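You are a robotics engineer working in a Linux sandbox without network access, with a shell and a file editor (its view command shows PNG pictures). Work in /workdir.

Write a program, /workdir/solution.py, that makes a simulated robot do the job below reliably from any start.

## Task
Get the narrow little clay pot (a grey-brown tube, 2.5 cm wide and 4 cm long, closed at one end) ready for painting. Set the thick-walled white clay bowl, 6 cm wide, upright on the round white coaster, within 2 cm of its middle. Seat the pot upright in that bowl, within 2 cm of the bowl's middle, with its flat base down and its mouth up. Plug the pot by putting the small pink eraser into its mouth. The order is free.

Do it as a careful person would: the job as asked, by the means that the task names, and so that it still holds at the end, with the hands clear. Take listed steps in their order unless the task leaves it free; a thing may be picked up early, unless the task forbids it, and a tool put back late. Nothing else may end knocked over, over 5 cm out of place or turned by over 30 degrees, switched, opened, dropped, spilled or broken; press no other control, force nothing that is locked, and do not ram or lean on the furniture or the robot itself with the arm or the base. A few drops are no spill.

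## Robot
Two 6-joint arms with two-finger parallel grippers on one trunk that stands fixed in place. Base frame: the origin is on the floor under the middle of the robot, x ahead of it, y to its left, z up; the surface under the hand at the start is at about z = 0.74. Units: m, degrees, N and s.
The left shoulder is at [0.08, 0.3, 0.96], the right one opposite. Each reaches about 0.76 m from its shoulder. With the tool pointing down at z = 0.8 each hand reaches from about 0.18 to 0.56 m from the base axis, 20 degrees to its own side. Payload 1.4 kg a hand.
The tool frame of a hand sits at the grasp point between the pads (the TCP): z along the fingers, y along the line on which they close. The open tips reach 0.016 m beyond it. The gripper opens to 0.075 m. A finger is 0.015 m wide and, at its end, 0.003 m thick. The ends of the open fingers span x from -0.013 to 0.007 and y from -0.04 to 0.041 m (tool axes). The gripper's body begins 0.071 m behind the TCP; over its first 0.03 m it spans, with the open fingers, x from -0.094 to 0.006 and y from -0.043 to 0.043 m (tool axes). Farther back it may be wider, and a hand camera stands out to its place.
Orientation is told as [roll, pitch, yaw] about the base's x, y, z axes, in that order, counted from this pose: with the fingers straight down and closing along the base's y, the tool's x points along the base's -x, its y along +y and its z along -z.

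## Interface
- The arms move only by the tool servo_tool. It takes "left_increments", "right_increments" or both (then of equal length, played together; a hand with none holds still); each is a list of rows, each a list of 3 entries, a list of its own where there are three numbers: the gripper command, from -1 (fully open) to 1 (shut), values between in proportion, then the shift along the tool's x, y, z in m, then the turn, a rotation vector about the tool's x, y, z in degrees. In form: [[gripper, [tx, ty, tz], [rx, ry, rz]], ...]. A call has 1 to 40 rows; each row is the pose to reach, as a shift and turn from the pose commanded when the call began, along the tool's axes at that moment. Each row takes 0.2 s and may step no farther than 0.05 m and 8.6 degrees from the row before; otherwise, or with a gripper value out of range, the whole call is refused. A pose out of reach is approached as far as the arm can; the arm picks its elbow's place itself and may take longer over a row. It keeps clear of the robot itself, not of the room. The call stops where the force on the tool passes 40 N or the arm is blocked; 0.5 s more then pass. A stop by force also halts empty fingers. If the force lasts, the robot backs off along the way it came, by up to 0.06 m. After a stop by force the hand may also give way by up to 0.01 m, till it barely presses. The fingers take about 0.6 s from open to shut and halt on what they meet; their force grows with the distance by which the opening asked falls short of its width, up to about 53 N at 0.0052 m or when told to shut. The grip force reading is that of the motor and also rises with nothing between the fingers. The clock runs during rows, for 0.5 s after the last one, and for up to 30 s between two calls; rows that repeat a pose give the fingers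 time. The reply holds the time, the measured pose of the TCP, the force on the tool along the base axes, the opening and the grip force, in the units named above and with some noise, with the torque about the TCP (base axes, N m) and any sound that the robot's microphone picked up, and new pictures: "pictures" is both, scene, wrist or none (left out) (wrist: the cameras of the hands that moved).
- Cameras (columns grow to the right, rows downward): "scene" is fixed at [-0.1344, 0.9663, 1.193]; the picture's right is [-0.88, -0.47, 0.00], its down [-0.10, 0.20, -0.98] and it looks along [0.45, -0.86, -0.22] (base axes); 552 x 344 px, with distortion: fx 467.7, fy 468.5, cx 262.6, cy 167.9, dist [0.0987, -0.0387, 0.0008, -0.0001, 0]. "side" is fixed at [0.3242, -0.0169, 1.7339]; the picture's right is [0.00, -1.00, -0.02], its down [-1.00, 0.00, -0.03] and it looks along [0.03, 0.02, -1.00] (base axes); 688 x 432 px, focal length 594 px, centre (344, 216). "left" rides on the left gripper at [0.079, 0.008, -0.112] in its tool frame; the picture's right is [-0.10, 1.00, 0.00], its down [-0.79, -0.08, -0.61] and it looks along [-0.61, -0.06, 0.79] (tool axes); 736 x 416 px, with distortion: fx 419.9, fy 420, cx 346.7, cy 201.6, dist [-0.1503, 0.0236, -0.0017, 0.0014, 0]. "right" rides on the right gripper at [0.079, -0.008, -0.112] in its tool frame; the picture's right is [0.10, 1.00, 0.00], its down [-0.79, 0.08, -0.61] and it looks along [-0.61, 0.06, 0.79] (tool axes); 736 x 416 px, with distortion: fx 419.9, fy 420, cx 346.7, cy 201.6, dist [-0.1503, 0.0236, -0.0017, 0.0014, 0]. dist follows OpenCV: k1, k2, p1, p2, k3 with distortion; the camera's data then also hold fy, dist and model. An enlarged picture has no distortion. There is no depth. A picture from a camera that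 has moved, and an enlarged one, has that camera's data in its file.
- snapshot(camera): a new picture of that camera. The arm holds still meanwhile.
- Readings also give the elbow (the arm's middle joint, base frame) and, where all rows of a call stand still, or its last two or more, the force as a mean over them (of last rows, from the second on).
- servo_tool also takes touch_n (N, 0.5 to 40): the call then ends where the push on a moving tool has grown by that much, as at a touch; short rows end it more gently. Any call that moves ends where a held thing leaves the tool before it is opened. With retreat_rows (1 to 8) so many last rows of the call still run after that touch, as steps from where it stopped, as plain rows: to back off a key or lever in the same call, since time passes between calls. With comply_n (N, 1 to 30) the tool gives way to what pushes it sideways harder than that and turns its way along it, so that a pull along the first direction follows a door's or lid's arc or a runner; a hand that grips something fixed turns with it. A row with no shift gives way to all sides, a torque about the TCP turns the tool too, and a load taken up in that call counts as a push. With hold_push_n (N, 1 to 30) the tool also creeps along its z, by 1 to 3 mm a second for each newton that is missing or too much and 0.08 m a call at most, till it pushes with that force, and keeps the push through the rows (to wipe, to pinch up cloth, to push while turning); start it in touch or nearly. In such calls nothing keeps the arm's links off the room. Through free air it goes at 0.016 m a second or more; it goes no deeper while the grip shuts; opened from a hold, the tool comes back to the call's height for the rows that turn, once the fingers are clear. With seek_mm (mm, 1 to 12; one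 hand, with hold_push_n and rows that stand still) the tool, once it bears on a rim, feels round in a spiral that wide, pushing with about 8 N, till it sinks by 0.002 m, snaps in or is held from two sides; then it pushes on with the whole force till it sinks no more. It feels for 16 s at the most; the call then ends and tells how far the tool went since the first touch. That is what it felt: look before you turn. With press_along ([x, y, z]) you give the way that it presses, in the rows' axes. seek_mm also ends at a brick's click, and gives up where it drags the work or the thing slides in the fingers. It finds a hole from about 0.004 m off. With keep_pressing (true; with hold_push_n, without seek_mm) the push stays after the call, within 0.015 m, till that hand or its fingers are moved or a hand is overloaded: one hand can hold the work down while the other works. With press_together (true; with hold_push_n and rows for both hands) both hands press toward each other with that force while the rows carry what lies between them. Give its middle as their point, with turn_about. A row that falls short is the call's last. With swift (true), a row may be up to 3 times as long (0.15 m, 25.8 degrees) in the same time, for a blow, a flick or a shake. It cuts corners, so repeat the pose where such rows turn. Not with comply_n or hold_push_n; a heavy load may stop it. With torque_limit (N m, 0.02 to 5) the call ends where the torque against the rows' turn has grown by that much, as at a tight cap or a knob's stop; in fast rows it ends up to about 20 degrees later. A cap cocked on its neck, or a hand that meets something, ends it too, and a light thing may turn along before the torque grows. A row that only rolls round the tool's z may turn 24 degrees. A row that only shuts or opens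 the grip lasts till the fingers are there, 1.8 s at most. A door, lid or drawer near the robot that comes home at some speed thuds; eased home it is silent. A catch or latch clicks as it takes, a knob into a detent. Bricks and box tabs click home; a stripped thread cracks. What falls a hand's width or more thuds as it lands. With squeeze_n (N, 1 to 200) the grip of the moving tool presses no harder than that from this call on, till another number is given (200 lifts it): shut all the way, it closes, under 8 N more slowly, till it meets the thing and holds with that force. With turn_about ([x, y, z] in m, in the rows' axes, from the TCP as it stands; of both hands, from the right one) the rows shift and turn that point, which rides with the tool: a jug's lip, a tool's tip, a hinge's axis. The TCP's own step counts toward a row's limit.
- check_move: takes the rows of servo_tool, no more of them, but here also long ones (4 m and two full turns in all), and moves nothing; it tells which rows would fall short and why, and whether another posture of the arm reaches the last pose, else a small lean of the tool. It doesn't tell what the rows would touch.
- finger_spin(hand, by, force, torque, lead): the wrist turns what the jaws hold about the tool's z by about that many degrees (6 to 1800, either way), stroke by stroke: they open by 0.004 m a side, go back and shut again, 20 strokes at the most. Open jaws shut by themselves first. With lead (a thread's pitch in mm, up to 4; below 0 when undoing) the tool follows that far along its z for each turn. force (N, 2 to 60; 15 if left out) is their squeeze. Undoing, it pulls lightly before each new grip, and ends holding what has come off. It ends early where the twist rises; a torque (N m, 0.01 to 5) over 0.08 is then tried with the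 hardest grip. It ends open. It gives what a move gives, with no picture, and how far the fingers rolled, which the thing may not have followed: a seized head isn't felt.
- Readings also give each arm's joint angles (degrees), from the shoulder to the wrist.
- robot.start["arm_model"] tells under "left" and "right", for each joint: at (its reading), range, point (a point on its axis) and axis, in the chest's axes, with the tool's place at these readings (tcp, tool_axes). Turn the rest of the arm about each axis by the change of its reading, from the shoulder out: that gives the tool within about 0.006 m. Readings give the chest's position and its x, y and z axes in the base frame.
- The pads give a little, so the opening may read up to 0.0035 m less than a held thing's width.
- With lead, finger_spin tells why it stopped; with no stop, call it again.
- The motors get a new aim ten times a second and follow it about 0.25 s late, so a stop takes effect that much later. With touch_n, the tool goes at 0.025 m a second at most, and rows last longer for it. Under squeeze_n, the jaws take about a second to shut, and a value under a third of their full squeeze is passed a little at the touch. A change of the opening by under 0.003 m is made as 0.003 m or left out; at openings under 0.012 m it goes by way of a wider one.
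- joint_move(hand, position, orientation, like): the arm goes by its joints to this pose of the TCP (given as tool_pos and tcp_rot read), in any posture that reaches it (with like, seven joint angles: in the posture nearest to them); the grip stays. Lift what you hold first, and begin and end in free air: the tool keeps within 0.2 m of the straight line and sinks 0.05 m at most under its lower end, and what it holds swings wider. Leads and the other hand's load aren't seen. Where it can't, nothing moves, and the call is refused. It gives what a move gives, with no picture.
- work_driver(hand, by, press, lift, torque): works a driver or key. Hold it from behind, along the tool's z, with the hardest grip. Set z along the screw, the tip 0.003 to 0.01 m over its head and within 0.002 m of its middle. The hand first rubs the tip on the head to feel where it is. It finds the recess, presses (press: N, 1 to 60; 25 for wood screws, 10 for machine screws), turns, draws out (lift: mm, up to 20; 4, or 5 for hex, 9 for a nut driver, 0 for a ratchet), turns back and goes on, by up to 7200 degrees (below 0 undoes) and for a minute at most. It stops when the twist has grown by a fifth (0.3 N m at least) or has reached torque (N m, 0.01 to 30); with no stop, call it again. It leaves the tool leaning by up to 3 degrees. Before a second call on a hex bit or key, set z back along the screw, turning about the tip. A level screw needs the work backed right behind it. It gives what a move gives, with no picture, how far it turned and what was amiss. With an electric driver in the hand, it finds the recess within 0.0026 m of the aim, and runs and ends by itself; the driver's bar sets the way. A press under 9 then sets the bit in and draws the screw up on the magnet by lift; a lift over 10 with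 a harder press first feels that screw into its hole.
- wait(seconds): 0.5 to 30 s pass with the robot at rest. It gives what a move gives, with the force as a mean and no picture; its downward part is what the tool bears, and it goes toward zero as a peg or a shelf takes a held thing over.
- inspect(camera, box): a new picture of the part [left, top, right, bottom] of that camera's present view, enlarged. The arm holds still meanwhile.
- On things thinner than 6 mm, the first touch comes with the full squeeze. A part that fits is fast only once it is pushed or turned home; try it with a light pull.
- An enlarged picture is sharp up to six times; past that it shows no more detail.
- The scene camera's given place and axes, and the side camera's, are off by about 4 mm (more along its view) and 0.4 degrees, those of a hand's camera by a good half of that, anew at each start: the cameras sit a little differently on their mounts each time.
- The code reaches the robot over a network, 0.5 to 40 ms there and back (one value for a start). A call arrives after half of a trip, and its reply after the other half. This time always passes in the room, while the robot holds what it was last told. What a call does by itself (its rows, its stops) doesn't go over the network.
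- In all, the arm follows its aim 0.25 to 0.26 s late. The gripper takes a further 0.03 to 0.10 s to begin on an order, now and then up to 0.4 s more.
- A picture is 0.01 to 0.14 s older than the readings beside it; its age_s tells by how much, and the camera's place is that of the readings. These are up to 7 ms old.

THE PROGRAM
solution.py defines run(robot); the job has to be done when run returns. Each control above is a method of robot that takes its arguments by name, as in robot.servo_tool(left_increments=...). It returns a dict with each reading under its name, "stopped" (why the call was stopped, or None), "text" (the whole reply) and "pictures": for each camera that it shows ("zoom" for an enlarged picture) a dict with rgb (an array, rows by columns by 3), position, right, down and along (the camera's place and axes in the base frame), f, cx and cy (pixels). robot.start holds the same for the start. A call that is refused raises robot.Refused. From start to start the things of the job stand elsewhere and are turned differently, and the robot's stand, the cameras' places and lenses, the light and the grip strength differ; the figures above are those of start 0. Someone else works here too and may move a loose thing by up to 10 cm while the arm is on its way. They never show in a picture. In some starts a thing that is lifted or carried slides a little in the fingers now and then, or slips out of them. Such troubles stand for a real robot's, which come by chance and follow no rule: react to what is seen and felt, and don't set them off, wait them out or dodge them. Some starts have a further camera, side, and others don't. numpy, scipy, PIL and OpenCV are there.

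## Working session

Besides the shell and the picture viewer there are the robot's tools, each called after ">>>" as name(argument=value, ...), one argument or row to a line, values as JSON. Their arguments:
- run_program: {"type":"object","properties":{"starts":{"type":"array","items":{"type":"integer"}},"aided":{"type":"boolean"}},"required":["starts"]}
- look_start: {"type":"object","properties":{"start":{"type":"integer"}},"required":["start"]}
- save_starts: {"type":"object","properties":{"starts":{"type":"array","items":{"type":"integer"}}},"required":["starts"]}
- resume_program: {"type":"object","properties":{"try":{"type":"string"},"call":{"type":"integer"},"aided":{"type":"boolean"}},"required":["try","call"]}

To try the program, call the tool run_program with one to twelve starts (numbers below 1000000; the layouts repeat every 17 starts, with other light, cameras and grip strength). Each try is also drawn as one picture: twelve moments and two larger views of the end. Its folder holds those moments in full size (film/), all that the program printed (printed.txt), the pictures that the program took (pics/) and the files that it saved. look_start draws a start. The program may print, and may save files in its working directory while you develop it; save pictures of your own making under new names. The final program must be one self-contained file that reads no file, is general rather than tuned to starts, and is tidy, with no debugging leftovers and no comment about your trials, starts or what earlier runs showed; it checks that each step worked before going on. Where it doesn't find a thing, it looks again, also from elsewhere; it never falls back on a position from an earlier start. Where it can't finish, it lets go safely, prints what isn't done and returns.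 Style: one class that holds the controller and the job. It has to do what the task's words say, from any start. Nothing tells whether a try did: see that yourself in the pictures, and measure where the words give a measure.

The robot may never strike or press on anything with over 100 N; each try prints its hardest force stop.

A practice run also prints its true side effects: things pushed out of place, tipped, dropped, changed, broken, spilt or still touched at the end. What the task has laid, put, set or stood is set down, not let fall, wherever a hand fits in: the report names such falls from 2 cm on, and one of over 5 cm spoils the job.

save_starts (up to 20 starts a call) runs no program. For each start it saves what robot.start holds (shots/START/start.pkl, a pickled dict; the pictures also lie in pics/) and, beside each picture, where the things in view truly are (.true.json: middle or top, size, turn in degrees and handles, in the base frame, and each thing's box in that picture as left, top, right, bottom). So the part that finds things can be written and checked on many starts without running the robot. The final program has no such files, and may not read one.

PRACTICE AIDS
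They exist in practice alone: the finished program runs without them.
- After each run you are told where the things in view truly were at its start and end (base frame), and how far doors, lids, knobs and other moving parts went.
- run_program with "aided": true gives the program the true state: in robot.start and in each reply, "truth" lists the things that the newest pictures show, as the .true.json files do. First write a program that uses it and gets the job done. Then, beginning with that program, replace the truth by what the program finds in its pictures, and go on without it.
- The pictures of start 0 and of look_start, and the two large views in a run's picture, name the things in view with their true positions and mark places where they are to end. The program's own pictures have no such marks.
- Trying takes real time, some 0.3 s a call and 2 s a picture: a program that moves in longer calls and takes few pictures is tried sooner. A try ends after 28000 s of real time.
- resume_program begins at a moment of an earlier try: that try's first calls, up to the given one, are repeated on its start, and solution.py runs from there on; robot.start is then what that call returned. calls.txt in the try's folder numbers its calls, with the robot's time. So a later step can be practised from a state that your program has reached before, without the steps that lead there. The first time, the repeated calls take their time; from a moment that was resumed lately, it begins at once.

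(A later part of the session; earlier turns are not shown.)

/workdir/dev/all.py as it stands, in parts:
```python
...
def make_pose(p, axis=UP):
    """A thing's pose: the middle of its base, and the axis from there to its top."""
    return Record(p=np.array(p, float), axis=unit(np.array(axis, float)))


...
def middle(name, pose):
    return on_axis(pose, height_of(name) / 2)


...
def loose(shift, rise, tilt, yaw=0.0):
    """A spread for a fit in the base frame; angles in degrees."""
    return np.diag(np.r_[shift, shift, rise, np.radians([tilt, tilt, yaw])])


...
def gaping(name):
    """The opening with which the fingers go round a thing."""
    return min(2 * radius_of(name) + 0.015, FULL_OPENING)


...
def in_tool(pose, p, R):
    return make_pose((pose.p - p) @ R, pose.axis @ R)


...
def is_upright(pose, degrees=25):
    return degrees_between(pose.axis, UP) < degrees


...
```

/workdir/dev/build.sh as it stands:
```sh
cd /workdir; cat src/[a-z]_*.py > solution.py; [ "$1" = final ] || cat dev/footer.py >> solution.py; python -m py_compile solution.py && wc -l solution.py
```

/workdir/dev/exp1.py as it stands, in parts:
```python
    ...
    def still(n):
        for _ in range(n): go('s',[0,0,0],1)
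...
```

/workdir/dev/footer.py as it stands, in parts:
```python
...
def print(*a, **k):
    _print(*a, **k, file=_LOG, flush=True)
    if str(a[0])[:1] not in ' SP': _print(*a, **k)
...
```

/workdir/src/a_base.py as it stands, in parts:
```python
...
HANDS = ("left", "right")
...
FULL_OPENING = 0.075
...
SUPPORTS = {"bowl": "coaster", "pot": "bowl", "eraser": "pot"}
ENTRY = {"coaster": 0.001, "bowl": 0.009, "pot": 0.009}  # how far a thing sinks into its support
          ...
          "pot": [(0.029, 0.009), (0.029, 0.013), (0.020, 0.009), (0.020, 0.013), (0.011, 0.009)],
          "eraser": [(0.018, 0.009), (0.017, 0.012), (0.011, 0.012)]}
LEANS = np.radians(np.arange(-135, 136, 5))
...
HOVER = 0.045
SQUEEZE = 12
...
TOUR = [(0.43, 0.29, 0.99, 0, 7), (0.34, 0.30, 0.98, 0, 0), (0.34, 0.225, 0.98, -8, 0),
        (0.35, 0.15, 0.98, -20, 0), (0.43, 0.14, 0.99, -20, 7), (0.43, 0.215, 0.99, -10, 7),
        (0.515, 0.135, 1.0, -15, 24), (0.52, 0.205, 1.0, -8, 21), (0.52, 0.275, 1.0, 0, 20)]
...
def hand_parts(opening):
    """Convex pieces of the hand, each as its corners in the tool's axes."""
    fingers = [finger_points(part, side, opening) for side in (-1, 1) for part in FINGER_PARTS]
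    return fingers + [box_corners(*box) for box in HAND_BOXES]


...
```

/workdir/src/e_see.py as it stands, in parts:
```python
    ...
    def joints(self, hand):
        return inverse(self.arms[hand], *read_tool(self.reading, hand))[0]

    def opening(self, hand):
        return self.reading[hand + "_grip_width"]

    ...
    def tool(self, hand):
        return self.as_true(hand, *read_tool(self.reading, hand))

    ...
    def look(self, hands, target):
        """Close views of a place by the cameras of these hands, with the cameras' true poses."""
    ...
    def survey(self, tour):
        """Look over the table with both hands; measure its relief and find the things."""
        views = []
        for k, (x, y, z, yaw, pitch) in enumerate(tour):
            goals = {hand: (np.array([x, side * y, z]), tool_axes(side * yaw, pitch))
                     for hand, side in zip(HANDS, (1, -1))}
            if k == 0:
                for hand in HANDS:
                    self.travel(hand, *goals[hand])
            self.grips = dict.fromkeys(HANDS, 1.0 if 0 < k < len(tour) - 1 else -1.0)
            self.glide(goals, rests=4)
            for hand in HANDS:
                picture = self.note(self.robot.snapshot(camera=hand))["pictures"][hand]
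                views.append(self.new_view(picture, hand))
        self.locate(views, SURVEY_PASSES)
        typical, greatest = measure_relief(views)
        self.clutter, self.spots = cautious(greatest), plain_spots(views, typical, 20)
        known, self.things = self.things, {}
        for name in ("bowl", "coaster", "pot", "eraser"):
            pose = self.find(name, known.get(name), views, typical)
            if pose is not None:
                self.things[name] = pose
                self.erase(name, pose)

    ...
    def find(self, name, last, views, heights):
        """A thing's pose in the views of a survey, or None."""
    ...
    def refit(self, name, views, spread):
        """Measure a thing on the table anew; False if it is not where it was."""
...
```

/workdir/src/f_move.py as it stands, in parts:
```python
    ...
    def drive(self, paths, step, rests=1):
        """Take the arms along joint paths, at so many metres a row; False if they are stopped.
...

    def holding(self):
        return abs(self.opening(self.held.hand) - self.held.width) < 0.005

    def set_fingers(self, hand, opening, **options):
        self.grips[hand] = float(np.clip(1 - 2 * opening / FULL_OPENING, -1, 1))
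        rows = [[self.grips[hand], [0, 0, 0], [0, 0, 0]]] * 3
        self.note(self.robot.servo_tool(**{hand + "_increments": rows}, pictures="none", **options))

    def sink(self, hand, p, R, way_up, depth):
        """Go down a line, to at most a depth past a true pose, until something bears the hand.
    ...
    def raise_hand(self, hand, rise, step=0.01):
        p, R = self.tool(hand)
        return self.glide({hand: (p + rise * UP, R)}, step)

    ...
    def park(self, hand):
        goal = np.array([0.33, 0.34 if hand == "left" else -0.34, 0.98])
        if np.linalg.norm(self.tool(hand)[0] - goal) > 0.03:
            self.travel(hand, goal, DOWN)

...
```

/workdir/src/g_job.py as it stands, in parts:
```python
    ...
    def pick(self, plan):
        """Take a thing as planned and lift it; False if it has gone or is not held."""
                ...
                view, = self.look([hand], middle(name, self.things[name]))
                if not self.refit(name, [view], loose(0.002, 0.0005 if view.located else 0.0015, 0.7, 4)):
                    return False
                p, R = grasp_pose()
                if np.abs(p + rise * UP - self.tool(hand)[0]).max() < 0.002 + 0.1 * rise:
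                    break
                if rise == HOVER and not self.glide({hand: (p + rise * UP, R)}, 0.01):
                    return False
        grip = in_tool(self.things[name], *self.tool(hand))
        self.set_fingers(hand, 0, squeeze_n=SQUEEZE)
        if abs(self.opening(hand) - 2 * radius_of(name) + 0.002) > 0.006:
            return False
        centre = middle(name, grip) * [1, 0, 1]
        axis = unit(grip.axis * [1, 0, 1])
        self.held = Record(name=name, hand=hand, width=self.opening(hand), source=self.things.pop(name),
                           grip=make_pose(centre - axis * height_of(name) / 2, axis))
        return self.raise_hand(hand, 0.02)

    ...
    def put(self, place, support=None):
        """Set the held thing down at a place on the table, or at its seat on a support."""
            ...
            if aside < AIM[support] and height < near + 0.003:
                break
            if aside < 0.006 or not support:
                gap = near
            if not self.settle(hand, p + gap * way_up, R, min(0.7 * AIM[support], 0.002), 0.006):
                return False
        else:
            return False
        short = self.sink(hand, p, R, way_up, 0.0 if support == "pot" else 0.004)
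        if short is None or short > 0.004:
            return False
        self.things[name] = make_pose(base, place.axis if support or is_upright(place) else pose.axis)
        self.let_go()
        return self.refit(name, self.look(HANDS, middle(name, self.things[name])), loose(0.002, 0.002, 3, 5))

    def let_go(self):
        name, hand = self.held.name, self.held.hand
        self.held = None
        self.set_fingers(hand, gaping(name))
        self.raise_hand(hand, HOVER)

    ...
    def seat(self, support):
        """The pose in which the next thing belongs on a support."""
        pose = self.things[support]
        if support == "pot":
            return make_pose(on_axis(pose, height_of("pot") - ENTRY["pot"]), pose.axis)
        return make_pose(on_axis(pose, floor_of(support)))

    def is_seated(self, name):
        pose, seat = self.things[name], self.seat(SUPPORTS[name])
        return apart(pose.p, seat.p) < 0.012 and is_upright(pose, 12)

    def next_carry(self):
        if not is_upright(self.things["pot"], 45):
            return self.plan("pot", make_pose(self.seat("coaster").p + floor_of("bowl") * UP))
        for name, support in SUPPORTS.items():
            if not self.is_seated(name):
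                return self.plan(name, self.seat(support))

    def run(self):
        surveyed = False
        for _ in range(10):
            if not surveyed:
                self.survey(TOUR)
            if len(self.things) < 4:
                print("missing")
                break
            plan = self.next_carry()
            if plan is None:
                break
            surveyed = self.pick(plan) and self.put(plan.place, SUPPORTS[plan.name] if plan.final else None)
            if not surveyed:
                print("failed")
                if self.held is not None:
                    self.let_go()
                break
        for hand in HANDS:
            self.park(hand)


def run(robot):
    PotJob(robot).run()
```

View /workdir/runs/014_start14/film.png

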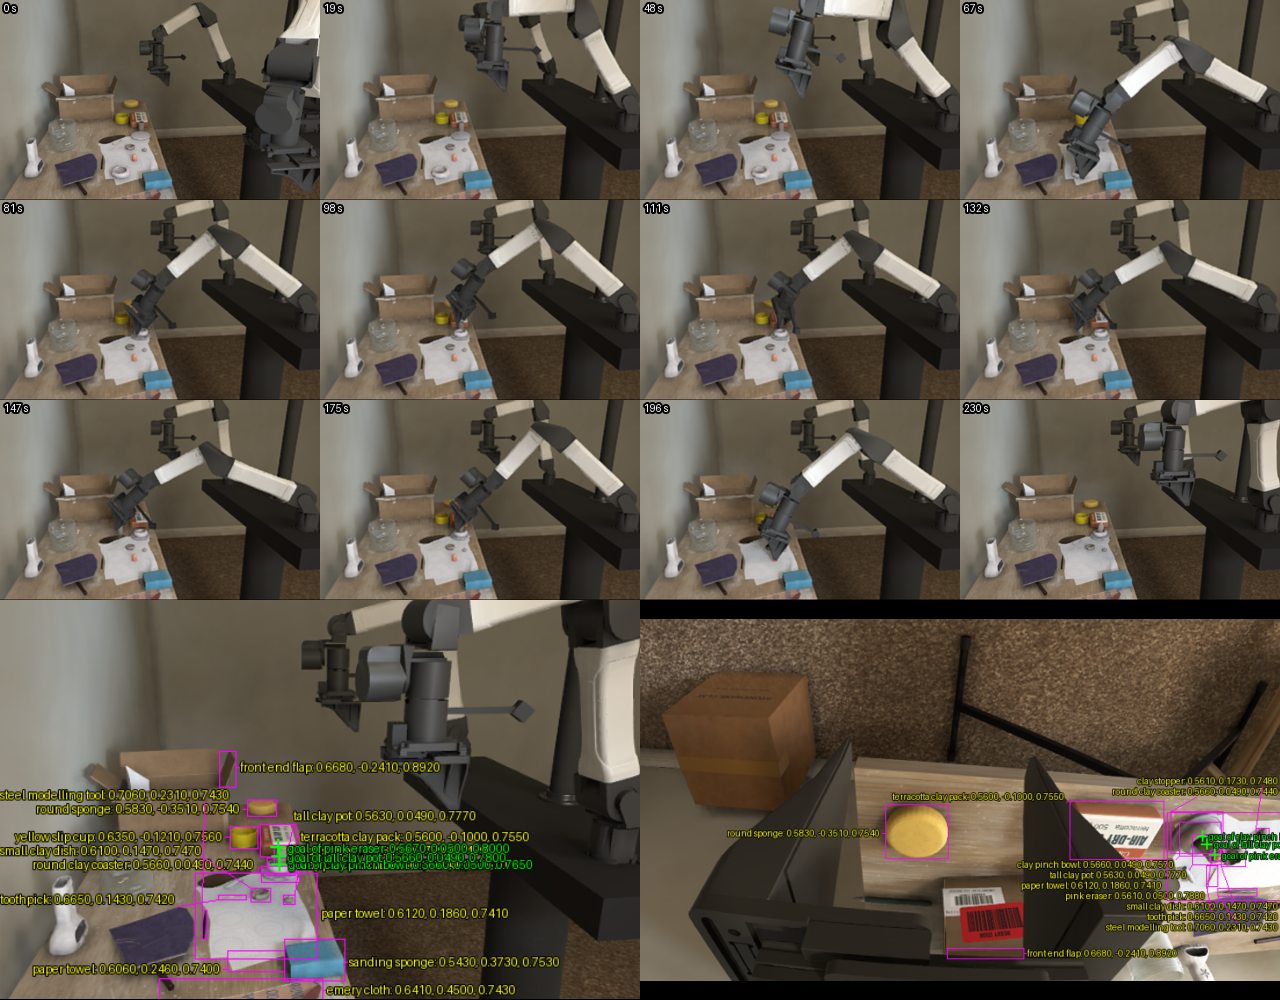

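```bash
cd /workdir; ls runs/014_start14/ runs/014_start14/pics | tail -32; python - <<'E'
import cv2,numpy as np
a=cv2.imread('runs/014_start14/fits0.jpg'); b=cv2.imread('runs/014_start14/fits1.jpg'); print(a.shape,b.shape)
cv2.imwrite('view/f.png',np.vstack([a[-480:],b]))
E
```

```text
171_left.json
171_left.png
172_right.json
172_right.png
173_zoom.json
173_zoom.png
178_left.json
178_left.png
181_left.json
181_left.png
184_left.json
184_left.png
189_left.json
189_left.png
193_left.json
193_left.png
194_right.json
194_right.png
195_zoom.json
195_zoom.png
201_left.json
201_left.png
202_right.json
202_right.png
203_zoom.json
203_zoom.png
213_left.json
213_left.png
214_right.json
214_right.png
215_zoom.json
215_zoom.png
(1440, 1920, 3) (240, 1920, 3)
```

```bash
cd /workdir; sed -n '/True v 1.02/,/PLAN eraser/p' runs/014_start14/log.txt | tail -14 | cut -c1-250; python - <<'E'
import cv2,numpy as np,glob
z=sorted(glob.glob('runs/014_start14/pics/*zoom.png'))[-6:]; print(z)
ims=[cv2.resize(cv2.imread(f),(640,362)) for f in z]
cv2.imwrite('view/z.png',np.vstack([np.hstack(ims[:3]),np.hstack(ims[3:])]))
E
```

```text
    fit#29 pot share 0.74 n 161 moved [-0.8  0.6  4.4] turned 0.8 tilt 0.5 base [555.5  53.9  53.8]
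    fit#31 bowl share 0.65 n 196 moved [ 0.6 -0.3 -0.4] turned 0.1 tilt 0.1 base [557.2  53.5   6.2]
  glide l to [551.2  57.2  60.8] by [  1.5  -0.4 -24. ] miss [ 0.9 -0.5 -1.6] 0.2 F [ 1.5 -0.9  1.2] w 24.3  
  settle l by [  1.5  -0.4 -24. ] miss [ 0.9 -0.5 -1.6] 0.2 calls 1 
   look l [0.2 0.2 0.5] 0.0 r [ 0.2 -0.  -0.1] 0.0 {'pot': ([0.566, 0.05, 0.79], 0)}
    fit#33 pot share 0.77 n 162 moved [ 0.  -0.3  0.8] turned 0.3 tilt 0.3 base [558.3  52.9  29.6]
    fit#35 bowl share 0.72 n 185 moved [ 0.1 -0.3  0.1] turned 0.0 tilt 0.0 base [557.3  53.2   6.7]
  sink -0.3 [-1.1  0.3  6.4] [-0.4  1.1  2.6] [0.4 0.1 0.5] [ 1.1 -0.   0.1] [ 0.8 -0.6 -0.1] [ 0.9 -1.1 -0.3]
  fingers l 40.6 -> 40.5 force 0.0 
  glide l to [552.6  56.7  92.2] by [ 0.  0. 45.] miss [ 0.1 -0.   0.1] 0.1 F [-1.2  0.6 -2. ] w 40.5  
   look l [-0.1 -0.3  0. ] 0.1 r [ 0.1 -0.  -0. ] 0.0 {'bowl': ([0.565, 0.049, 0.757], 0), 'coaster': ([0.565, 0.049, 0.744], 0), 'pot': ([0.564, 0.049, 0.778], 2)}
    fit#37 pot share 0.70 n 274 moved [-0.3 -0.9 -0.3] turned 2.3 tilt 2.3 base [557.8  52.1  17.1]
 PUT True
PLAN eraser left lean 30 z [0.5, 0.08, -0.86] -> [556.1  52.5 800.1] [-0.  0.  1.] True v 0.74 t 178
['runs/014_start14/pics/154_zoom.png', 'runs/014_start14/pics/160_zoom.png', 'runs/014_start14/pics/173_zoom.png', 'runs/014_start14/pics/195_zoom.png', 'runs/014_start14/pics/203_zoom.png', 'runs/014_start14/pics/215_zoom.png']
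```

View /workdir/view/f.png

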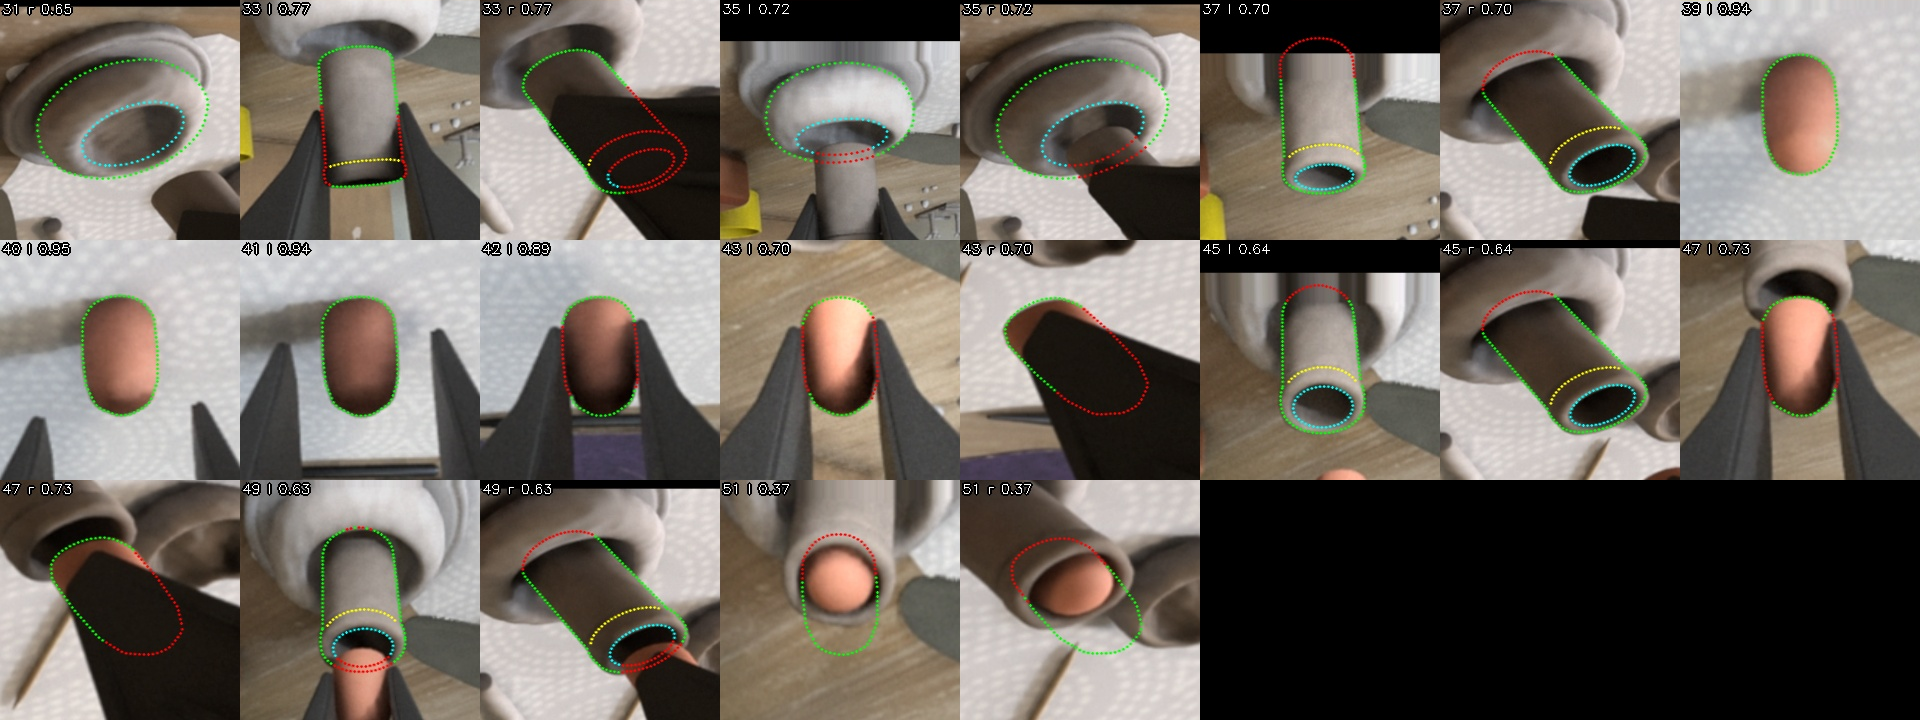

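```bash
cd /workdir; python - <<'E'
s=open('src/a_base.py').read()
s=s.replace('"eraser": [(0.018, 0.009),','"eraser": [(0.0195, 0.009),')
open('src/a_base.py','w').write(s)
s=open('src/f_move.py').read()
s=s.replace('''        self.grips[hand] = float(np.clip(1 - 2 * opening / FULL_OPENING, -1, 1))
''','''        self.relax(hand)
        self.grips[hand] = float(np.clip(1 - 2 * opening / FULL_OPENING, -1, 1))
''')
s=s.replace('''    def holding(self''','''    def relax(self, hand):
        """Put the aims in the middle of the joints' play, where the arm holds still."""
        return self.drive({hand: np.array([self.joints(hand)] * 2)}, 0.02, rests=0)

    def holding(self''')
open('src/f_move.py','w').write(s)
s=open('src/g_job.py').read()
s=s.replace('''        grip = in_tool(self.things[name], *self.tool(hand))
        self.set_fingers(hand, 0, squeeze_n=SQUEEZE)
''','''        self.set_fingers(hand, 0, squeeze_n=SQUEEZE)
        grip = in_tool(self.things[name], *self.tool(hand))
''')
s=s.replace('''        short = self.sink(hand, p, R, way_up, 0.0 if support == "pot" else 0.004)
        if short is None or short > 0.004:
            return False
        self.things[name] = make_pose(base, place.axis if support or is_upright(place) else pose.axis)
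        self.let_go()
        return self.refit(name, self.look(HANDS, middle(name, self.things[name])), loose(0.002, 0.002, 3, 5))
''','''        if support == "pot":
            tips = p + np.vstack(hand_parts(self.opening(hand))) @ R.T
            depth = ((tips - base) @ way_up).min() - ENTRY["pot"] - 0.0025
        else:
            depth = 0.004
        short = self.sink(hand, p, R, way_up, depth)
        if short is None or short > 0.0055:
            return False
        self.things[name] = make_pose(base, place.axis if support or is_upright(place) else pose.axis)
        self.let_go()
        views = self.look(HANDS, middle(name, self.things[name]))
        if support == "pot":
            return self.refit("pot", views, loose(0.002, 0.002, 5, 5))
        return self.refit(name, views, loose(0.002, 0.002, 3, 5))
''')
a=s.index('    def run(self'); b=s.index('def run(robot')
s=s[:a]+'''    def run(self):
        surveyed, failures = False, 0
        for _ in range(12):
            if not surveyed:
                self.survey(TOUR)
            if len(self.things) < 4 - (self.held is not None):
                print("missing")
                break
            plan = self.next_carry() if self.held is None else plan
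            if plan is None:
                break
            place = self.seat(SUPPORTS[plan.name]) if plan.final else plan.place
            surveyed = (self.held or self.pick(plan)) and self.put(place, SUPPORTS[plan.name] if plan.final else None)
            if not surveyed:
                print("failed")
                failures += 1
                if self.held is not None and not self.holding():
                    self.held = None
                if self.held is None:
                    self.set_fingers(plan.hand, gaping(plan.name))
                self.raise_hand(plan.hand, HOVER)
                if failures > 2:
                    break
        for hand in HANDS:
            self.park(hand)


'''+s[b:]
open('src/g_job.py','w').write(s)
s=open('src/e_see.py').read()
s=s.replace('''            self.grips = dict.fromkeys(HANDS, 1.0 if 0 < k < len(tour) - 1 else -1.0)
''','''            self.grips = {hand: 1.0 if 0 < k < len(tour) - 1 or self.held and self.held.hand == hand else -1.0
                          for hand in HANDS}
''')
s=s.replace('''            pose = self.find(name, known.get(name), views, typical)
''','''            pose = None if self.held and self.held.name == name else self.find(name, known.get(name), views, typical)
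''')
open('src/e_see.py','w').write(s)
E
cat > dev/sum.py <<'E'
# summary of runs: outcome by the last truth in the log, and events
import sys,glob,re,pickle,numpy as np
for d in sorted(sum([glob.glob('/workdir/runs/%s*'%a) for a in sys.argv[1:]],[])):
    try: L=open(d+'/log.txt').read().split('\n')
    except Exception: print(d,'no log'); continue
    ev=[]
    for l in L:
        if l.startswith('PLAN'): w=l.split(); ev.append('%s/%s%s(%s)'%(w[1],w[2][0],'' if 'True' in l else '>spot',w[-3]) if len(w)>3 else 'noplan')
        elif l.startswith('SURVEY'): ev.append('S')
        elif l.startswith((' PICK False',' PUT False','Traceback','missing','!')): ev.append(l.strip()[:60])
        elif 'SOUND' in l: ev.append('snd')
    T={}
    for l in L:
        for m in re.finditer(r"'(\w+)': \((\[[^\]]*\]), (\d+)\)",l): T[m[1]]=(np.array(eval(m[2]))*1e3,int(m[3]))
    o=''
    if len(T)==4:
        f=lambda a,b:'%.0f,%+.0f,t%d'%(np.linalg.norm((T[a][0]-T[b][0])[:2]),T[a][0][2]-T[b][0][2],T[a][1])
        o='bowl %s pot %s eraser %s'%(f('bowl','coaster'),f('pot','bowl'),f('eraser','pot'))
    print(d.split('/')[-1],o,'|',' '.join(ev),'|',[l for l in L if l.startswith('time')])
E
sh dev/build.sh
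```

```text
1692 solution.py
```

>>> run_program(
  starts=[0,1,2,5,6,7],
  aided=true,
)

```text
start 0: the program ran to its end; ended at 284 s after 217 calls; force stops 0; side effects: none; picture: runs/015_start0/film.png
truly, at the start (base frame, m): clay pinch bowl middle [0.467, 0.112, 0.751], turned -90.0 degrees; round clay coaster middle [0.495, -0.015, 0.744], turned -90.0 degrees; tall clay pot middle [0.458, -0.097, 0.753], turned -170.0 degrees; pink eraser middle [0.535, 0.14, 0.753], turned -91.0 degrees; sanding sponge middle [0.443, 0.273, 0.753]; terracotta clay pack middle [0.46, -0.2, 0.755], turned -90.0 degrees; front end flap middle [0.568, -0.341, 0.892], turned to 22.0 degrees (shut -90.0, open 22.0); yellow slip cup middle [0.535, -0.221, 0.756], turned -90.0 degrees; emery cloth middle [0.541, 0.35, 0.743], its own corners [[0.491, 0.376, 0.755], [0.447, 0.304, 0.744], [0.658, 0.337, 0.745], [0.624, 0.384, 0.74]], 100% lying open; round sponge middle [0.483, -0.451, 0.754]; paper towel middle [0.506, 0.146, 0.74], its own corners [[0.433, 0.225, 0.74], [0.441, 0.042, 0.74], [0.596, 0.054, 0.74], [0.56, 0.266, 0.74]], 100% lying open; clay pack middle [0.628, -0.334, 0.774], turned -85.0 degrees; pink sponge middle [0.6, 0.435, 0.756]; clay stopper middle [0.461, 0.073, 0.748], turned -90.0 degrees; paper towel middle [0.512, 0.086, 0.741], its own corners [[0.429, 0.22, 0.74], [0.452, -0.088, 0.74], [0.631, -0.007, 0.74], [0.592, 0.231, 0.741]], 100% lying open; near side flap middle [0.689, -0.226, 0.871], turned to 78.0 degrees (shut -90.0, open 78.0)
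truly, at the end (base frame, m): clay pinch bowl middle [0.498, -0.018, 0.757], turned -50.0 degrees; round clay coaster middle [0.498, -0.018, 0.744], turned -92.0 degrees; tall clay pot middle [0.497, -0.018, 0.778], turned 171.0 degrees; pink eraser middle [0.496, -0.017, 0.793], turned -109.0 degrees; front end flap middle [0.568, -0.341, 0.892], turned to 22.0 degrees (shut -90.0, open 22.0); sanding sponge middle [0.443, 0.273, 0.753]; terracotta clay pack middle [0.46, -0.2, 0.755], turned -90.0 degrees; round sponge middle [0.483, -0.451, 0.754]; emery cloth middle [0.541, 0.35, 0.743], its own corners [[0.491, 0.376, 0.755], [0.447, 0.304, 0.744], [0.658, 0.337, 0.745], [0.624, 0.384, 0.74]], 100% lying open; yellow slip cup middle [0.535, -0.221, 0.756], turned -90.0 degrees; paper towel middle [0.506, 0.146, 0.74], its own corners [[0.433, 0.225, 0.74], [0.441, 0.042, 0.74], [0.596, 0.054, 0.74], [0.56, 0.266, 0.74]], 100% lying open; clay pack middle [0.628, -0.334, 0.774], turned -85.0 degrees; pink sponge middle [0.6, 0.435, 0.756]; clay stopper middle [0.461, 0.073, 0.748], turned -90.0 degrees; canvas board middle [0.445, 0.63, 0.746], turned -90.0 degrees; near side flap middle [0.689, -0.226, 0.871], turned to 78.0 degrees (shut -90.0, open 78.0)
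truly, parts that move: front end flap turns from -90 (shut) to 22 (open) degrees: 22 at the start, 22 to 22 on the way, 22 at the end; near side flap turns from -90 (shut) to 78 (open) degrees: 78 at the start, 78 to 78 on the way, 78 at the end; far side flap turns from -90 (shut) to 26 (open) degrees: 26 at the start, 26 to 26 on the way, 26 at the end
time 370 cpu 91

start 1: the program ran to its end; ended at 529 s after 422 calls; force stops 0; side effects: pink cap is still touched; picture: runs/015_start1/film.png
truly, at the start (base frame, m): clay pinch bowl middle [0.482, 0.235, 0.751], turned 16.0 degrees; round clay coaster middle [0.495, 0.085, 0.744], turned -90.0 degrees; tall clay pot middle [0.458, 0.003, 0.753], turned -170.0 degrees; pink eraser middle [0.559, 0.281, 0.753], turned 64.0 degrees; sanding sponge middle [0.443, 0.373, 0.753]; round sponge middle [0.483, -0.351, 0.754]; front end flap middle [0.568, -0.241, 0.892], turned to 22.0 degrees (shut -90.0, open 22.0); paper towel middle [0.506, 0.246, 0.74], its own corners [[0.433, 0.325, 0.74], [0.441, 0.142, 0.74], [0.596, 0.154, 0.74], [0.56, 0.366, 0.74]], 100% lying open; clay stopper middle [0.461, 0.173, 0.748], turned -90.0 degrees; paper towel middle [0.512, 0.186, 0.741], its own corners [[0.429, 0.32, 0.74], [0.452, 0.012, 0.74], [0.631, 0.093, 0.74], [0.592, 0.331, 0.741]], 100% lying open; small clay dish middle [0.51, 0.147, 0.747], turned -90.0 degrees; terracotta clay pack middle [0.46, -0.1, 0.755], turned -90.0 degrees; emery cloth middle [0.541, 0.45, 0.743], its own corners [[0.491, 0.476, 0.755], [0.447, 0.404, 0.744], [0.658, 0.437, 0.745], [0.624, 0.484, 0.74]], 100% lying open; steel modelling tool middle [0.606, 0.231, 0.743], turned 91.0 degrees; yellow slip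 cup middle [0.535, -0.121, 0.756], turned -90.0 degrees; clay pack middle [0.628, -0.234, 0.774], turned -85.0 degrees
truly, at the end (base frame, m): clay pinch bowl middle [0.5, 0.081, 0.757], turned 47.0 degrees; round clay coaster middle [0.5, 0.081, 0.744], turned -88.0 degrees; tall clay pot middle [0.502, 0.08, 0.777], turned -147.0 degrees; pink eraser middle [0.335, 0.333, 0.965], turned 56.0 degrees; sanding sponge middle [0.443, 0.373, 0.753]; round sponge middle [0.483, -0.351, 0.754]; front end flap middle [0.568, -0.241, 0.892], turned to 22.0 degrees (shut -90.0, open 22.0); paper towel middle [0.506, 0.246, 0.74], its own corners [[0.433, 0.325, 0.74], [0.441, 0.142, 0.74], [0.596, 0.154, 0.74], [0.56, 0.366, 0.74]], 100% lying open; clay stopper middle [0.461, 0.173, 0.748], turned -90.0 degrees; emery cloth middle [0.541, 0.45, 0.743], its own corners [[0.491, 0.476, 0.755], [0.447, 0.404, 0.744], [0.658, 0.437, 0.745], [0.624, 0.484, 0.74]], 100% lying open; paper towel middle [0.512, 0.186, 0.741], its own corners [[0.429, 0.32, 0.74], [0.452, 0.012, 0.742], [0.631, 0.093, 0.74], [0.592, 0.331, 0.741]], 100% lying open; small clay dish middle [0.51, 0.147, 0.747], turned -90.0 degrees; terracotta clay pack middle [0.46, -0.1, 0.755], turned -90.0 degrees; steel modelling tool middle [0.606, 0.231, 0.743], turned 91.0 degrees; toothpick middle [0.565, 0.143, 0.742], turned -168.0 degrees; yellow slip cup middle [0.535, -0.121, 0.756], turned -90.0 degrees
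truly, parts that move: front end flap turns from -90 (shut) to 22 (open) degrees: 22 at the start, 22 to 22 on the way, 22 at the end; far side flap turns from -90 (shut) to 26 (open) degrees: 26 at the start, 26 to 26 on the way, 26 at the end; near side flap turns from -90 (shut) to 78 (open) degrees: 78 at the start, 78 to 78 on the way, 78 at the end
failed
failed
failed
time 668 cpu 211

start 2: the program ran to its end; ended at 458 s after 311 calls; force stops 0; side effects: pink cap is still touched; picture: runs/015_start2/film.png
truly, at the start (base frame, m): clay pinch bowl middle [0.517, 0.112, 0.751], turned -90.0 degrees; round clay coaster middle [0.545, -0.015, 0.744], turned -90.0 degrees; tall clay pot middle [0.508, -0.097, 0.753], turned -170.0 degrees; pink eraser middle [0.585, 0.14, 0.753], turned -91.0 degrees; sanding sponge middle [0.493, 0.273, 0.753]; terracotta clay pack middle [0.51, -0.2, 0.755], turned -90.0 degrees; front end flap middle [0.618, -0.341, 0.892], turned to 22.0 degrees (shut -90.0, open 22.0); round sponge middle [0.533, -0.451, 0.754]; emery cloth middle [0.591, 0.35, 0.743], its own corners [[0.541, 0.376, 0.755], [0.497, 0.304, 0.744], [0.708, 0.337, 0.745], [0.674, 0.384, 0.74]], 100% lying open; yellow slip cup middle [0.585, -0.221, 0.756], turned -90.0 degrees; paper towel middle [0.556, 0.146, 0.74], its own corners [[0.483, 0.225, 0.74], [0.491, 0.042, 0.74], [0.646, 0.054, 0.74], [0.61, 0.266, 0.74]], 100% lying open; clay stopper middle [0.511, 0.073, 0.748], turned -90.0 degrees; clay pack middle [0.678, -0.334, 0.774], turned -85.0 degrees; paper towel middle [0.562, 0.086, 0.741], its own corners [[0.479, 0.22, 0.74], [0.502, -0.088, 0.74], [0.681, -0.007, 0.74], [0.642, 0.231, 0.741]], 100% lying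 open; pink sponge middle [0.65, 0.435, 0.756]; small clay dish middle [0.56, 0.047, 0.747], turned -90.0 degrees
truly, at the end (base frame, m): clay pinch bowl middle [0.548, -0.016, 0.757], turned -86.0 degrees; round clay coaster middle [0.547, -0.015, 0.744], turned -89.0 degrees; tall clay pot middle [0.546, -0.017, 0.777], turned -153.0 degrees; pink eraser middle [0.325, 0.334, 0.953], turned -66.0 degrees; sanding sponge middle [0.493, 0.273, 0.753]; front end flap middle [0.618, -0.341, 0.892], turned to 22.0 degrees (shut -90.0, open 22.0); terracotta clay pack middle [0.51, -0.2, 0.755], turned -90.0 degrees; round sponge middle [0.533, -0.451, 0.754]; emery cloth middle [0.591, 0.35, 0.743], its own corners [[0.541, 0.376, 0.755], [0.497, 0.304, 0.744], [0.708, 0.337, 0.745], [0.674, 0.384, 0.74]], 100% lying open; yellow slip cup middle [0.585, -0.221, 0.756], turned -90.0 degrees; paper towel middle [0.556, 0.146, 0.74], its own corners [[0.483, 0.225, 0.74], [0.491, 0.042, 0.74], [0.646, 0.054, 0.74], [0.61, 0.266, 0.74]], 100% lying open; clay stopper middle [0.511, 0.073, 0.748], turned -90.0 degrees; pink sponge middle [0.65, 0.435, 0.756]; clay pack middle [0.678, -0.334, 0.774], turned -85.0 degrees; canvas board middle [0.495, 0.63, 0.746], turned -90.0 degrees; paper towel middle [0.562, 0.086, 0.741], its own corners [[0.479, 0.22, 0.74], [0.502, -0.088, 0.742], [0.681, -0.007, 0.74], [0.642, 0.231, 0.741]], 100% lying open
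truly, parts that move: front end flap turns from -90 (shut) to 22 (open) degrees: 22 at the start, 22 to 22 on the way, 22 at the end; near side flap turns from -90 (shut) to 78 (open) degrees: 78 at the start, 78 to 78 on the way, 78 at the end; far side flap turns from -90 (shut) to 26 (open) degrees: 26 at the start, 26 to 26 on the way, 26 at the end
failed
failed
failed
time 562 cpu 177

start 5: the program ran to its end; ended at 303 s after 247 calls; force stops 0; side effects: none; picture: runs/015_start5/film.png
truly, at the start (base frame, m): clay pinch bowl middle [0.554, 0.132, 0.751], turned 72.0 degrees; round clay coaster middle [0.58, -0.068, 0.744], turned -104.0 degrees; tall clay pot middle [0.559, -0.116, 0.76], turned -77.0 degrees; pink eraser middle [0.599, 0.194, 0.753], turned -5.0 degrees; sanding sponge middle [0.543, 0.273, 0.753]; terracotta clay pack middle [0.56, -0.2, 0.755], turned -90.0 degrees; round sponge middle [0.583, -0.451, 0.754]; front end flap middle [0.668, -0.341, 0.892], turned to 22.0 degrees (shut -90.0, open 22.0); yellow slip cup middle [0.635, -0.221, 0.756], turned -90.0 degrees; emery cloth middle [0.641, 0.35, 0.743], its own corners [[0.591, 0.376, 0.755], [0.547, 0.304, 0.744], [0.758, 0.337, 0.745], [0.724, 0.384, 0.74]], 100% lying open; paper towel middle [0.606, 0.146, 0.74], its own corners [[0.533, 0.225, 0.74], [0.541, 0.042, 0.74], [0.696, 0.054, 0.74], [0.66, 0.266, 0.74]], 100% lying open; clay stopper middle [0.561, 0.073, 0.748], turned -90.0 degrees; clay pack middle [0.728, -0.334, 0.774], turned -85.0 degrees; paper towel middle [0.612, 0.086, 0.741], its own corners [[0.528, 0.22, 0.74], [0.552, -0.088, 0.74], [0.731, -0.007, 0.74], [0.692, 0.231, 0.741]], 100% lying open; pink sponge middle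 [0.7, 0.435, 0.756]; small clay dish middle [0.61, 0.047, 0.747], turned -90.0 degrees
truly, at the end (base frame, m): clay pinch bowl middle [0.584, -0.067, 0.757], turned 71.0 degrees; round clay coaster middle [0.583, -0.067, 0.744], turned -104.0 degrees; tall clay pot middle [0.585, -0.068, 0.778], turned -47.0 degrees; pink eraser middle [0.585, -0.067, 0.788], turned -26.0 degrees; sanding sponge middle [0.543, 0.273, 0.753]; terracotta clay pack middle [0.56, -0.2, 0.755], turned -90.0 degrees; front end flap middle [0.668, -0.341, 0.892], turned to 22.0 degrees (shut -90.0, open 22.0); round sponge middle [0.583, -0.451, 0.754]; emery cloth middle [0.641, 0.35, 0.743], its own corners [[0.591, 0.376, 0.755], [0.547, 0.304, 0.744], [0.758, 0.337, 0.745], [0.724, 0.384, 0.74]], 100% lying open; yellow slip cup middle [0.635, -0.221, 0.756], turned -90.0 degrees; lump of soft clay middle [0.52, 0.635, 0.766]; paper towel middle [0.606, 0.146, 0.74], its own corners [[0.532, 0.225, 0.74], [0.54, 0.042, 0.74], [0.696, 0.054, 0.74], [0.659, 0.266, 0.74]], 100% lying open; canvas board middle [0.545, 0.63, 0.746], turned -90.0 degrees; clay stopper middle [0.56, 0.073, 0.748], turned -90.0 degrees
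truly, parts that move: front end flap turns from -90 (shut) to 22 (open) degrees: 22 at the start, 22 to 22 on the way, 22 at the end; near side flap turns from -90 (shut) to 78 (open) degrees: 78 at the start, 78 to 78 on the way, 78 at the end; far side flap turns from -90 (shut) to 26 (open) degrees: 26 at the start, 26 to 26 on the way, 26 at the end
time 376 cpu 84

start 6: the program ran to its end; ended at 508 s after 383 calls; force stops 0; side effects: none; picture: runs/015_start6/film.png
truly, at the start (base frame, m): clay pinch bowl middle [0.481, 0.217, 0.751], turned -172.0 degrees; round clay coaster middle [0.518, -0.008, 0.744], turned 90.0 degrees; tall clay pot middle [0.507, -0.062, 0.76], turned -114.0 degrees; pink eraser middle [0.61, 0.181, 0.753], turned -156.0 degrees; sanding sponge middle [0.493, 0.323, 0.753]; round sponge middle [0.533, -0.401, 0.754]; front end flap middle [0.618, -0.291, 0.892], turned to 22.0 degrees (shut -90.0, open 22.0); terracotta clay pack middle [0.51, -0.15, 0.755], turned -90.0 degrees; paper towel middle [0.556, 0.196, 0.74], its own corners [[0.483, 0.275, 0.74], [0.491, 0.092, 0.74], [0.646, 0.104, 0.74], [0.61, 0.316, 0.74]], 100% lying open; clay stopper middle [0.511, 0.123, 0.748], turned -90.0 degrees; emery cloth middle [0.591, 0.4, 0.743], its own corners [[0.541, 0.426, 0.755], [0.497, 0.354, 0.744], [0.708, 0.387, 0.745], [0.674, 0.434, 0.74]], 100% lying open; yellow slip cup middle [0.585, -0.171, 0.756], turned -90.0 degrees; paper towel middle [0.562, 0.136, 0.741], its own corners [[0.478, 0.27, 0.741], [0.502, -0.038, 0.74], [0.681, 0.043, 0.74], [0.642, 0.281, 0.741]], 100% lying open; small clay dish middle [0.56, 0.097, 0.747], turned -90.0 degrees; clay pack middle [0.678, -0.284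, 0.774], turned -85.0 degrees; steel modelling tool middle [0.656, 0.181, 0.743], turned 91.0 degrees
truly, at the end (base frame, m): clay pinch bowl middle [0.523, -0.012, 0.757], turned 70.0 degrees; round clay coaster middle [0.522, -0.007, 0.744], turned 90.0 degrees; tall clay pot middle [0.524, -0.014, 0.777], turned -90.0 degrees; pink eraser middle [0.525, -0.015, 0.792], turned 167.0 degrees; sanding sponge middle [0.493, 0.323, 0.753]; front end flap middle [0.616, -0.293, 0.89], turned to 28.7 degrees (shut -90.0, open 22.0); round sponge middle [0.533, -0.401, 0.754]; terracotta clay pack middle [0.51, -0.15, 0.755], turned -90.0 degrees; emery cloth middle [0.591, 0.4, 0.743], its own corners [[0.541, 0.426, 0.755], [0.497, 0.354, 0.744], [0.708, 0.387, 0.745], [0.674, 0.434, 0.74]], 100% lying open; paper towel middle [0.556, 0.196, 0.74], its own corners [[0.483, 0.275, 0.74], [0.491, 0.092, 0.74], [0.646, 0.104, 0.74], [0.61, 0.316, 0.74]], 100% lying open; clay stopper middle [0.511, 0.123, 0.748], turned -90.0 degrees; yellow slip cup middle [0.585, -0.171, 0.756], turned -90.0 degrees; paper towel middle [0.562, 0.136, 0.741], its own corners [[0.479, 0.27, 0.74], [0.502, -0.038, 0.74], [0.681, 0.043, 0.74], [0.642, 0.281, 0.741]], 100% lying open; small clay dish middle [0.56, 0.097, 0.747], turned -90.0 degrees; clay pack middle [0.68, -0.285, 0.774], turned -84.0 degrees; steel modelling tool middle [0.656, 0.181, 0.743], turned 91.0 degrees
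truly, parts that move: front end flap turns from -90 (shut) to 22 (open) degrees: 22 at the start, 18.3 to 28.7 on the way, 28.7 at the end; far side flap turns from -90 (shut) to 26 (open) degrees: 26 at the start, 26 to 26.3 on the way, 26.3 at the end; near side flap turns from -90 (shut) to 78 (open) degrees: 78 at the start, 78 to 78.6 on the way, 78.6 at the end
failed
failed
time 647 cpu 184

start 7: the program ran to its end; ended at 372 s after 273 calls; force stops 1, the hardest at 40 N; side effects: tall pot tipped; picture: runs/015_start7/film.png
truly, at the start (base frame, m): clay pinch bowl middle [0.384, 0.057, 0.751], turned 144.0 degrees; round clay coaster middle [0.429, -0.161, 0.744], turned -84.0 degrees; tall clay pot middle [0.408, -0.207, 0.76], turned -90.0 degrees; pink eraser middle [0.506, 0.044, 0.753], turned -70.0 degrees; terracotta clay pack middle [0.41, -0.3, 0.755], turned -90.0 degrees; yellow slip cup middle [0.485, -0.321, 0.756], turned -90.0 degrees; emery cloth middle [0.491, 0.25, 0.743], its own corners [[0.441, 0.276, 0.755], [0.397, 0.204, 0.744], [0.608, 0.237, 0.745], [0.574, 0.284, 0.74]], 100% lying open; front end flap middle [0.518, -0.441, 0.892], turned to 22.0 degrees (shut -90.0, open 22.0); sanding sponge middle [0.393, 0.173, 0.753]; pink sponge middle [0.55, 0.335, 0.756]; near side flap middle [0.639, -0.326, 0.871], turned to 78.0 degrees (shut -90.0, open 78.0); steel pottery rib middle [0.525, -0.139, 0.741], turned -90.0 degrees; care card middle [0.565, 0.44, 0.74], its own corners [[0.499, 0.407, 0.74], [0.626, 0.398, 0.74], [0.631, 0.473, 0.74], [0.504, 0.482, 0.74]], 100% lying open; lump of soft clay middle [0.37, 0.535, 0.766]; clay coil middle [0.508, -0.109, 0.745], turned -132.0 degrees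; clay roller middle [0.455, 0.53, 0.765], turned -90.0 degrees
truly, at the end (base frame, m): clay pinch bowl middle [0.411, -0.153, 0.757], turned 119.0 degrees; round clay coaster middle [0.41, -0.152, 0.744], turned -79.0 degrees; tall clay pot middle [0.418, -0.153, 0.775], turned -125.0 degrees; pink eraser middle [0.486, -0.134, 0.749], turned 26.0 degrees; front end flap middle [0.518, -0.441, 0.892], turned to 22.0 degrees (shut -90.0, open 22.0); terracotta clay pack middle [0.407, -0.314, 0.755], turned -88.0 degrees; yellow slip cup middle [0.485, -0.321, 0.756], turned -90.0 degrees; sanding sponge middle [0.393, 0.173, 0.753]; emery cloth middle [0.491, 0.25, 0.743], its own corners [[0.441, 0.276, 0.755], [0.397, 0.204, 0.744], [0.608, 0.237, 0.745], [0.574, 0.284, 0.74]], 100% lying open; canvas board middle [0.395, 0.53, 0.746], turned -90.0 degrees; pink sponge middle [0.55, 0.335, 0.756]; clay roller middle [0.455, 0.53, 0.765], turned -90.0 degrees; near side flap middle [0.639, -0.326, 0.871], turned to 78.0 degrees (shut -90.0, open 78.0); round sponge middle [0.433, -0.551, 0.754]; care card middle [0.565, 0.44, 0.74], its own corners [[0.499, 0.407, 0.74], [0.626, 0.398, 0.74], [0.631, 0.473, 0.74], [0.504, 0.482, 0.74]], 100% lying open; steel pottery rib middle [0.525, -0.14, 0.741], turned -88.0 degrees
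truly, parts that move: front end flap turns from -90 (shut) to 22 (open) degrees: 22 at the start, 22 to 22 on the way, 22 at the end; near side flap turns from -90 (shut) to 78 (open) degrees: 78 at the start, 78 to 78 on the way, 78 at the end; far side flap turns from -90 (shut) to 26 (open) degrees: 26 at the start, 26 to 26 on the way, 26 at the end
failed
failed
missing
time 500 cpu 156
```

```bash
cd /workdir; python dev/sum.py 015
```

```text
015_start0 bowl 0,+13,t0 pot 1,+21,t5 eraser 1,+15,t6 | S pot/r>spot(0.59) bowl/l(0.95) pot/r(1.08) eraser/l(0.95) | ['time 370 cpu 91']
015_start1 bowl 1,+13,t0 pot 2,+20,t11 eraser 1,+42,t3 | S pot/l>spot(0.49) bowl/l(1.08) pot/l(1.08) eraser/l(1.04) PUT False S PUT False S PUT False | ['time 668 cpu 211']
015_start2 bowl 1,+13,t0 pot 2,+20,t11 eraser 3,+53,t10 | S pot/r>spot(0.55) pot/r>spot(0.79) bowl/l(1.02) pot/r(1.06) eraser/l(0.72) PUT False S PUT False S PUT False | ['time 562 cpu 177']
015_start5 bowl 1,+13,t1 pot 1,+21,t3 eraser 1,+10,t2 | S bowl/r(0.20) pot/l>spot(0.14) pot/r(1.06) eraser/l(0.74) | ['time 376 cpu 84']
015_start6 bowl 5,+13,t0 pot 2,+20,t8 eraser 1,+15,t8 | S bowl/l(0.47) pot/r>spot(0.47) PUT False S PUT False S pot/r(1.08) eraser/l(0.86) | ['time 647 cpu 184']
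015_start7 bowl 1,+13,t0 pot 10,+21,t31 eraser 17,+21,t72 | S bowl/r(1.11) pot/r(1.03) eraser/r(0.89) PUT False S pot/r>spot(-0.02) PICK False S missing | ['time 500 cpu 156']
```

```bash
cd /workdir; cat > dev/lg.sh <<'E'
# lg.sh run from-pattern [lines]
sed -n "/$2/,\$p" /workdir/runs/$1/log.txt | grep -v "^  glide" | sed 's/  */ /g; s/\[ /[/g' | head -${3:-30} | cut -c1-${4:-260}
E
for r in 1 2 7; do echo == $r; sh dev/lg.sh 015_start$r "PLAN eraser" 40 | sed -n '/PICK/,/failed/p'; done
```

```text
== 1
 PICK True
 look l [-0.1 0.1 -0.2] 0.1 {'eraser': ([0.559, 0.282, 0.773], 1)}
 fit#41 eraser share 0.96 n 44 moved [0.4 0.4 -0.8] turned 1.2 tilt 1.3 base [557. 293.9 18.9]
 look l [0.3 0.9 -0.4] 0.2 r [0. -0. -0.] 0.0 {'eraser': ([0.5, 0.082, 0.832], 8)}
 fit#42 eraser share 0.89 n 85 moved [-0.4 -0.2 1.3] turned 0.7 tilt 6.1 base [499.3 92.4 79.7]
 fit#44 pot share 0.39 n 304 moved [0.8 0.2 0.1] turned 1.2 tilt 1.2 base [496.9 92.3 17. ]
 PUT False
failed
== 2
 PICK True
 look l [-0. -0. -0.2] 0.0 {'eraser': ([0.584, 0.14, 0.768], 1)}
 fit#52 eraser share 0.94 n 49 moved [0.5 -0.1 -1.1] turned 1.7 tilt 1.3 base [585.1 147.2 14.6]
 look l [0.1 1. -1.1] 0.3 r [-0.2 -0. -0.2] 0.0 {'eraser': ([0.544, -0.02, 0.831], 10)}
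 fit#53 eraser share 0.96 n 83 moved [-0.1 -0.2 1.1] turned 1.3 tilt 10.1 base [547.3 -12.7 78.4]
 fit#55 pot share 0.35 n 296 moved [-0.3 -0.2 -0.8] turned 0.7 tilt 0.7 base [550.8 -8.9 16.6]
 PUT False
failed
== 7
 PICK True
 look r [-0.1 0.2 -0.2] 0.0 {'eraser': ([0.506, 0.044, 0.772], 0)}
 fit#35 eraser share 0.92 n 50 moved [1. 0.5 -1.2] turned 1.7 tilt 1.6 base [509.1 43.9 17.5]
 look r [-0.6 1.3 0.2] 0.3 l [-0.1 0. -0. ] 0.0 {'eraser': ([0.428, -0.159, 0.835], 1)}
 fit#36 eraser share 0.93 n 47 moved [1.6 0.6 -0.1] turned 0.2 tilt 2.9 base [432.6 -158.1 80.4]
 fit#38 pot share 0.55 n 128 moved [2.6 1.2 0.1] turned 6.2 tilt 6.2 base [433.4 -161.5 17.6]
 settle r by [11.4 -0.4 0.1] miss [0.8 -0.4 1.5] 0.9 calls 8 
 look r [-0.1 0.3 0.1] 0.1 l [0. 0. 0.] 0.0 {'eraser': ([0.438, -0.159, 0.836], 7)}
 fit#40 eraser share 0.95 n 47 moved [0.2 0.2 -0.2] turned 0.2 tilt 5.4 base [441.1 -159. 80.7]
 fit#42 pot share 0.58 n 128 moved [2.2 0.7 -0.1] turned 6.5 tilt 6.5 base [433.5 -161.5 17.4]
 settle r by [-2.3 -0.9 -19.4] miss [0.6 -0.3 0.7] 0.7 calls 9 
 look r [-0.1 0.2 0.1] 0.0 l [0. 0. -0.] 0.0 {'eraser': ([0.436, -0.161, 0.818], 9)}
 fit#44 eraser share 0.92 n 48 moved [-0.8 -0.4 0.4] turned 1.0 tilt 8.0 base [437.5 -160.6 62.4]
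 fit#46 pot share 0.68 n 128 moved [1.1 0.2 0.3] turned 7.9 tilt 7.9 base [432. -162.2 18. ]
 sink 5.4 [1. -0.2 9.5] [1.3 -0.9 5.7] [0.9 0.1 5.7] [1. -0.3 5.6] [2.7 0.3 5.1]
 fingers r 32.0 -> 32.2 force 0.1 
 look l [0. 0.1 0. ] 0.0 r [-0. 0.1 -0.1] 0.0 {'bowl': ([0.432, -0.158, 0.757], 0), 'coaster': ([0.431, -0.158, 0.744], 0), 'pot': ([0.435, -0.158, 0.777], 12), 'eraser': ([0.444, -0.155, 0.802], 57)}
 fit#48 pot share 0.37 n 79 moved [0.6 1.9 -0.9] turned 3.6 tilt 3.6 base [432.1 -159.2 16.6]
 PUT False
failed
 PICK False
failed
```

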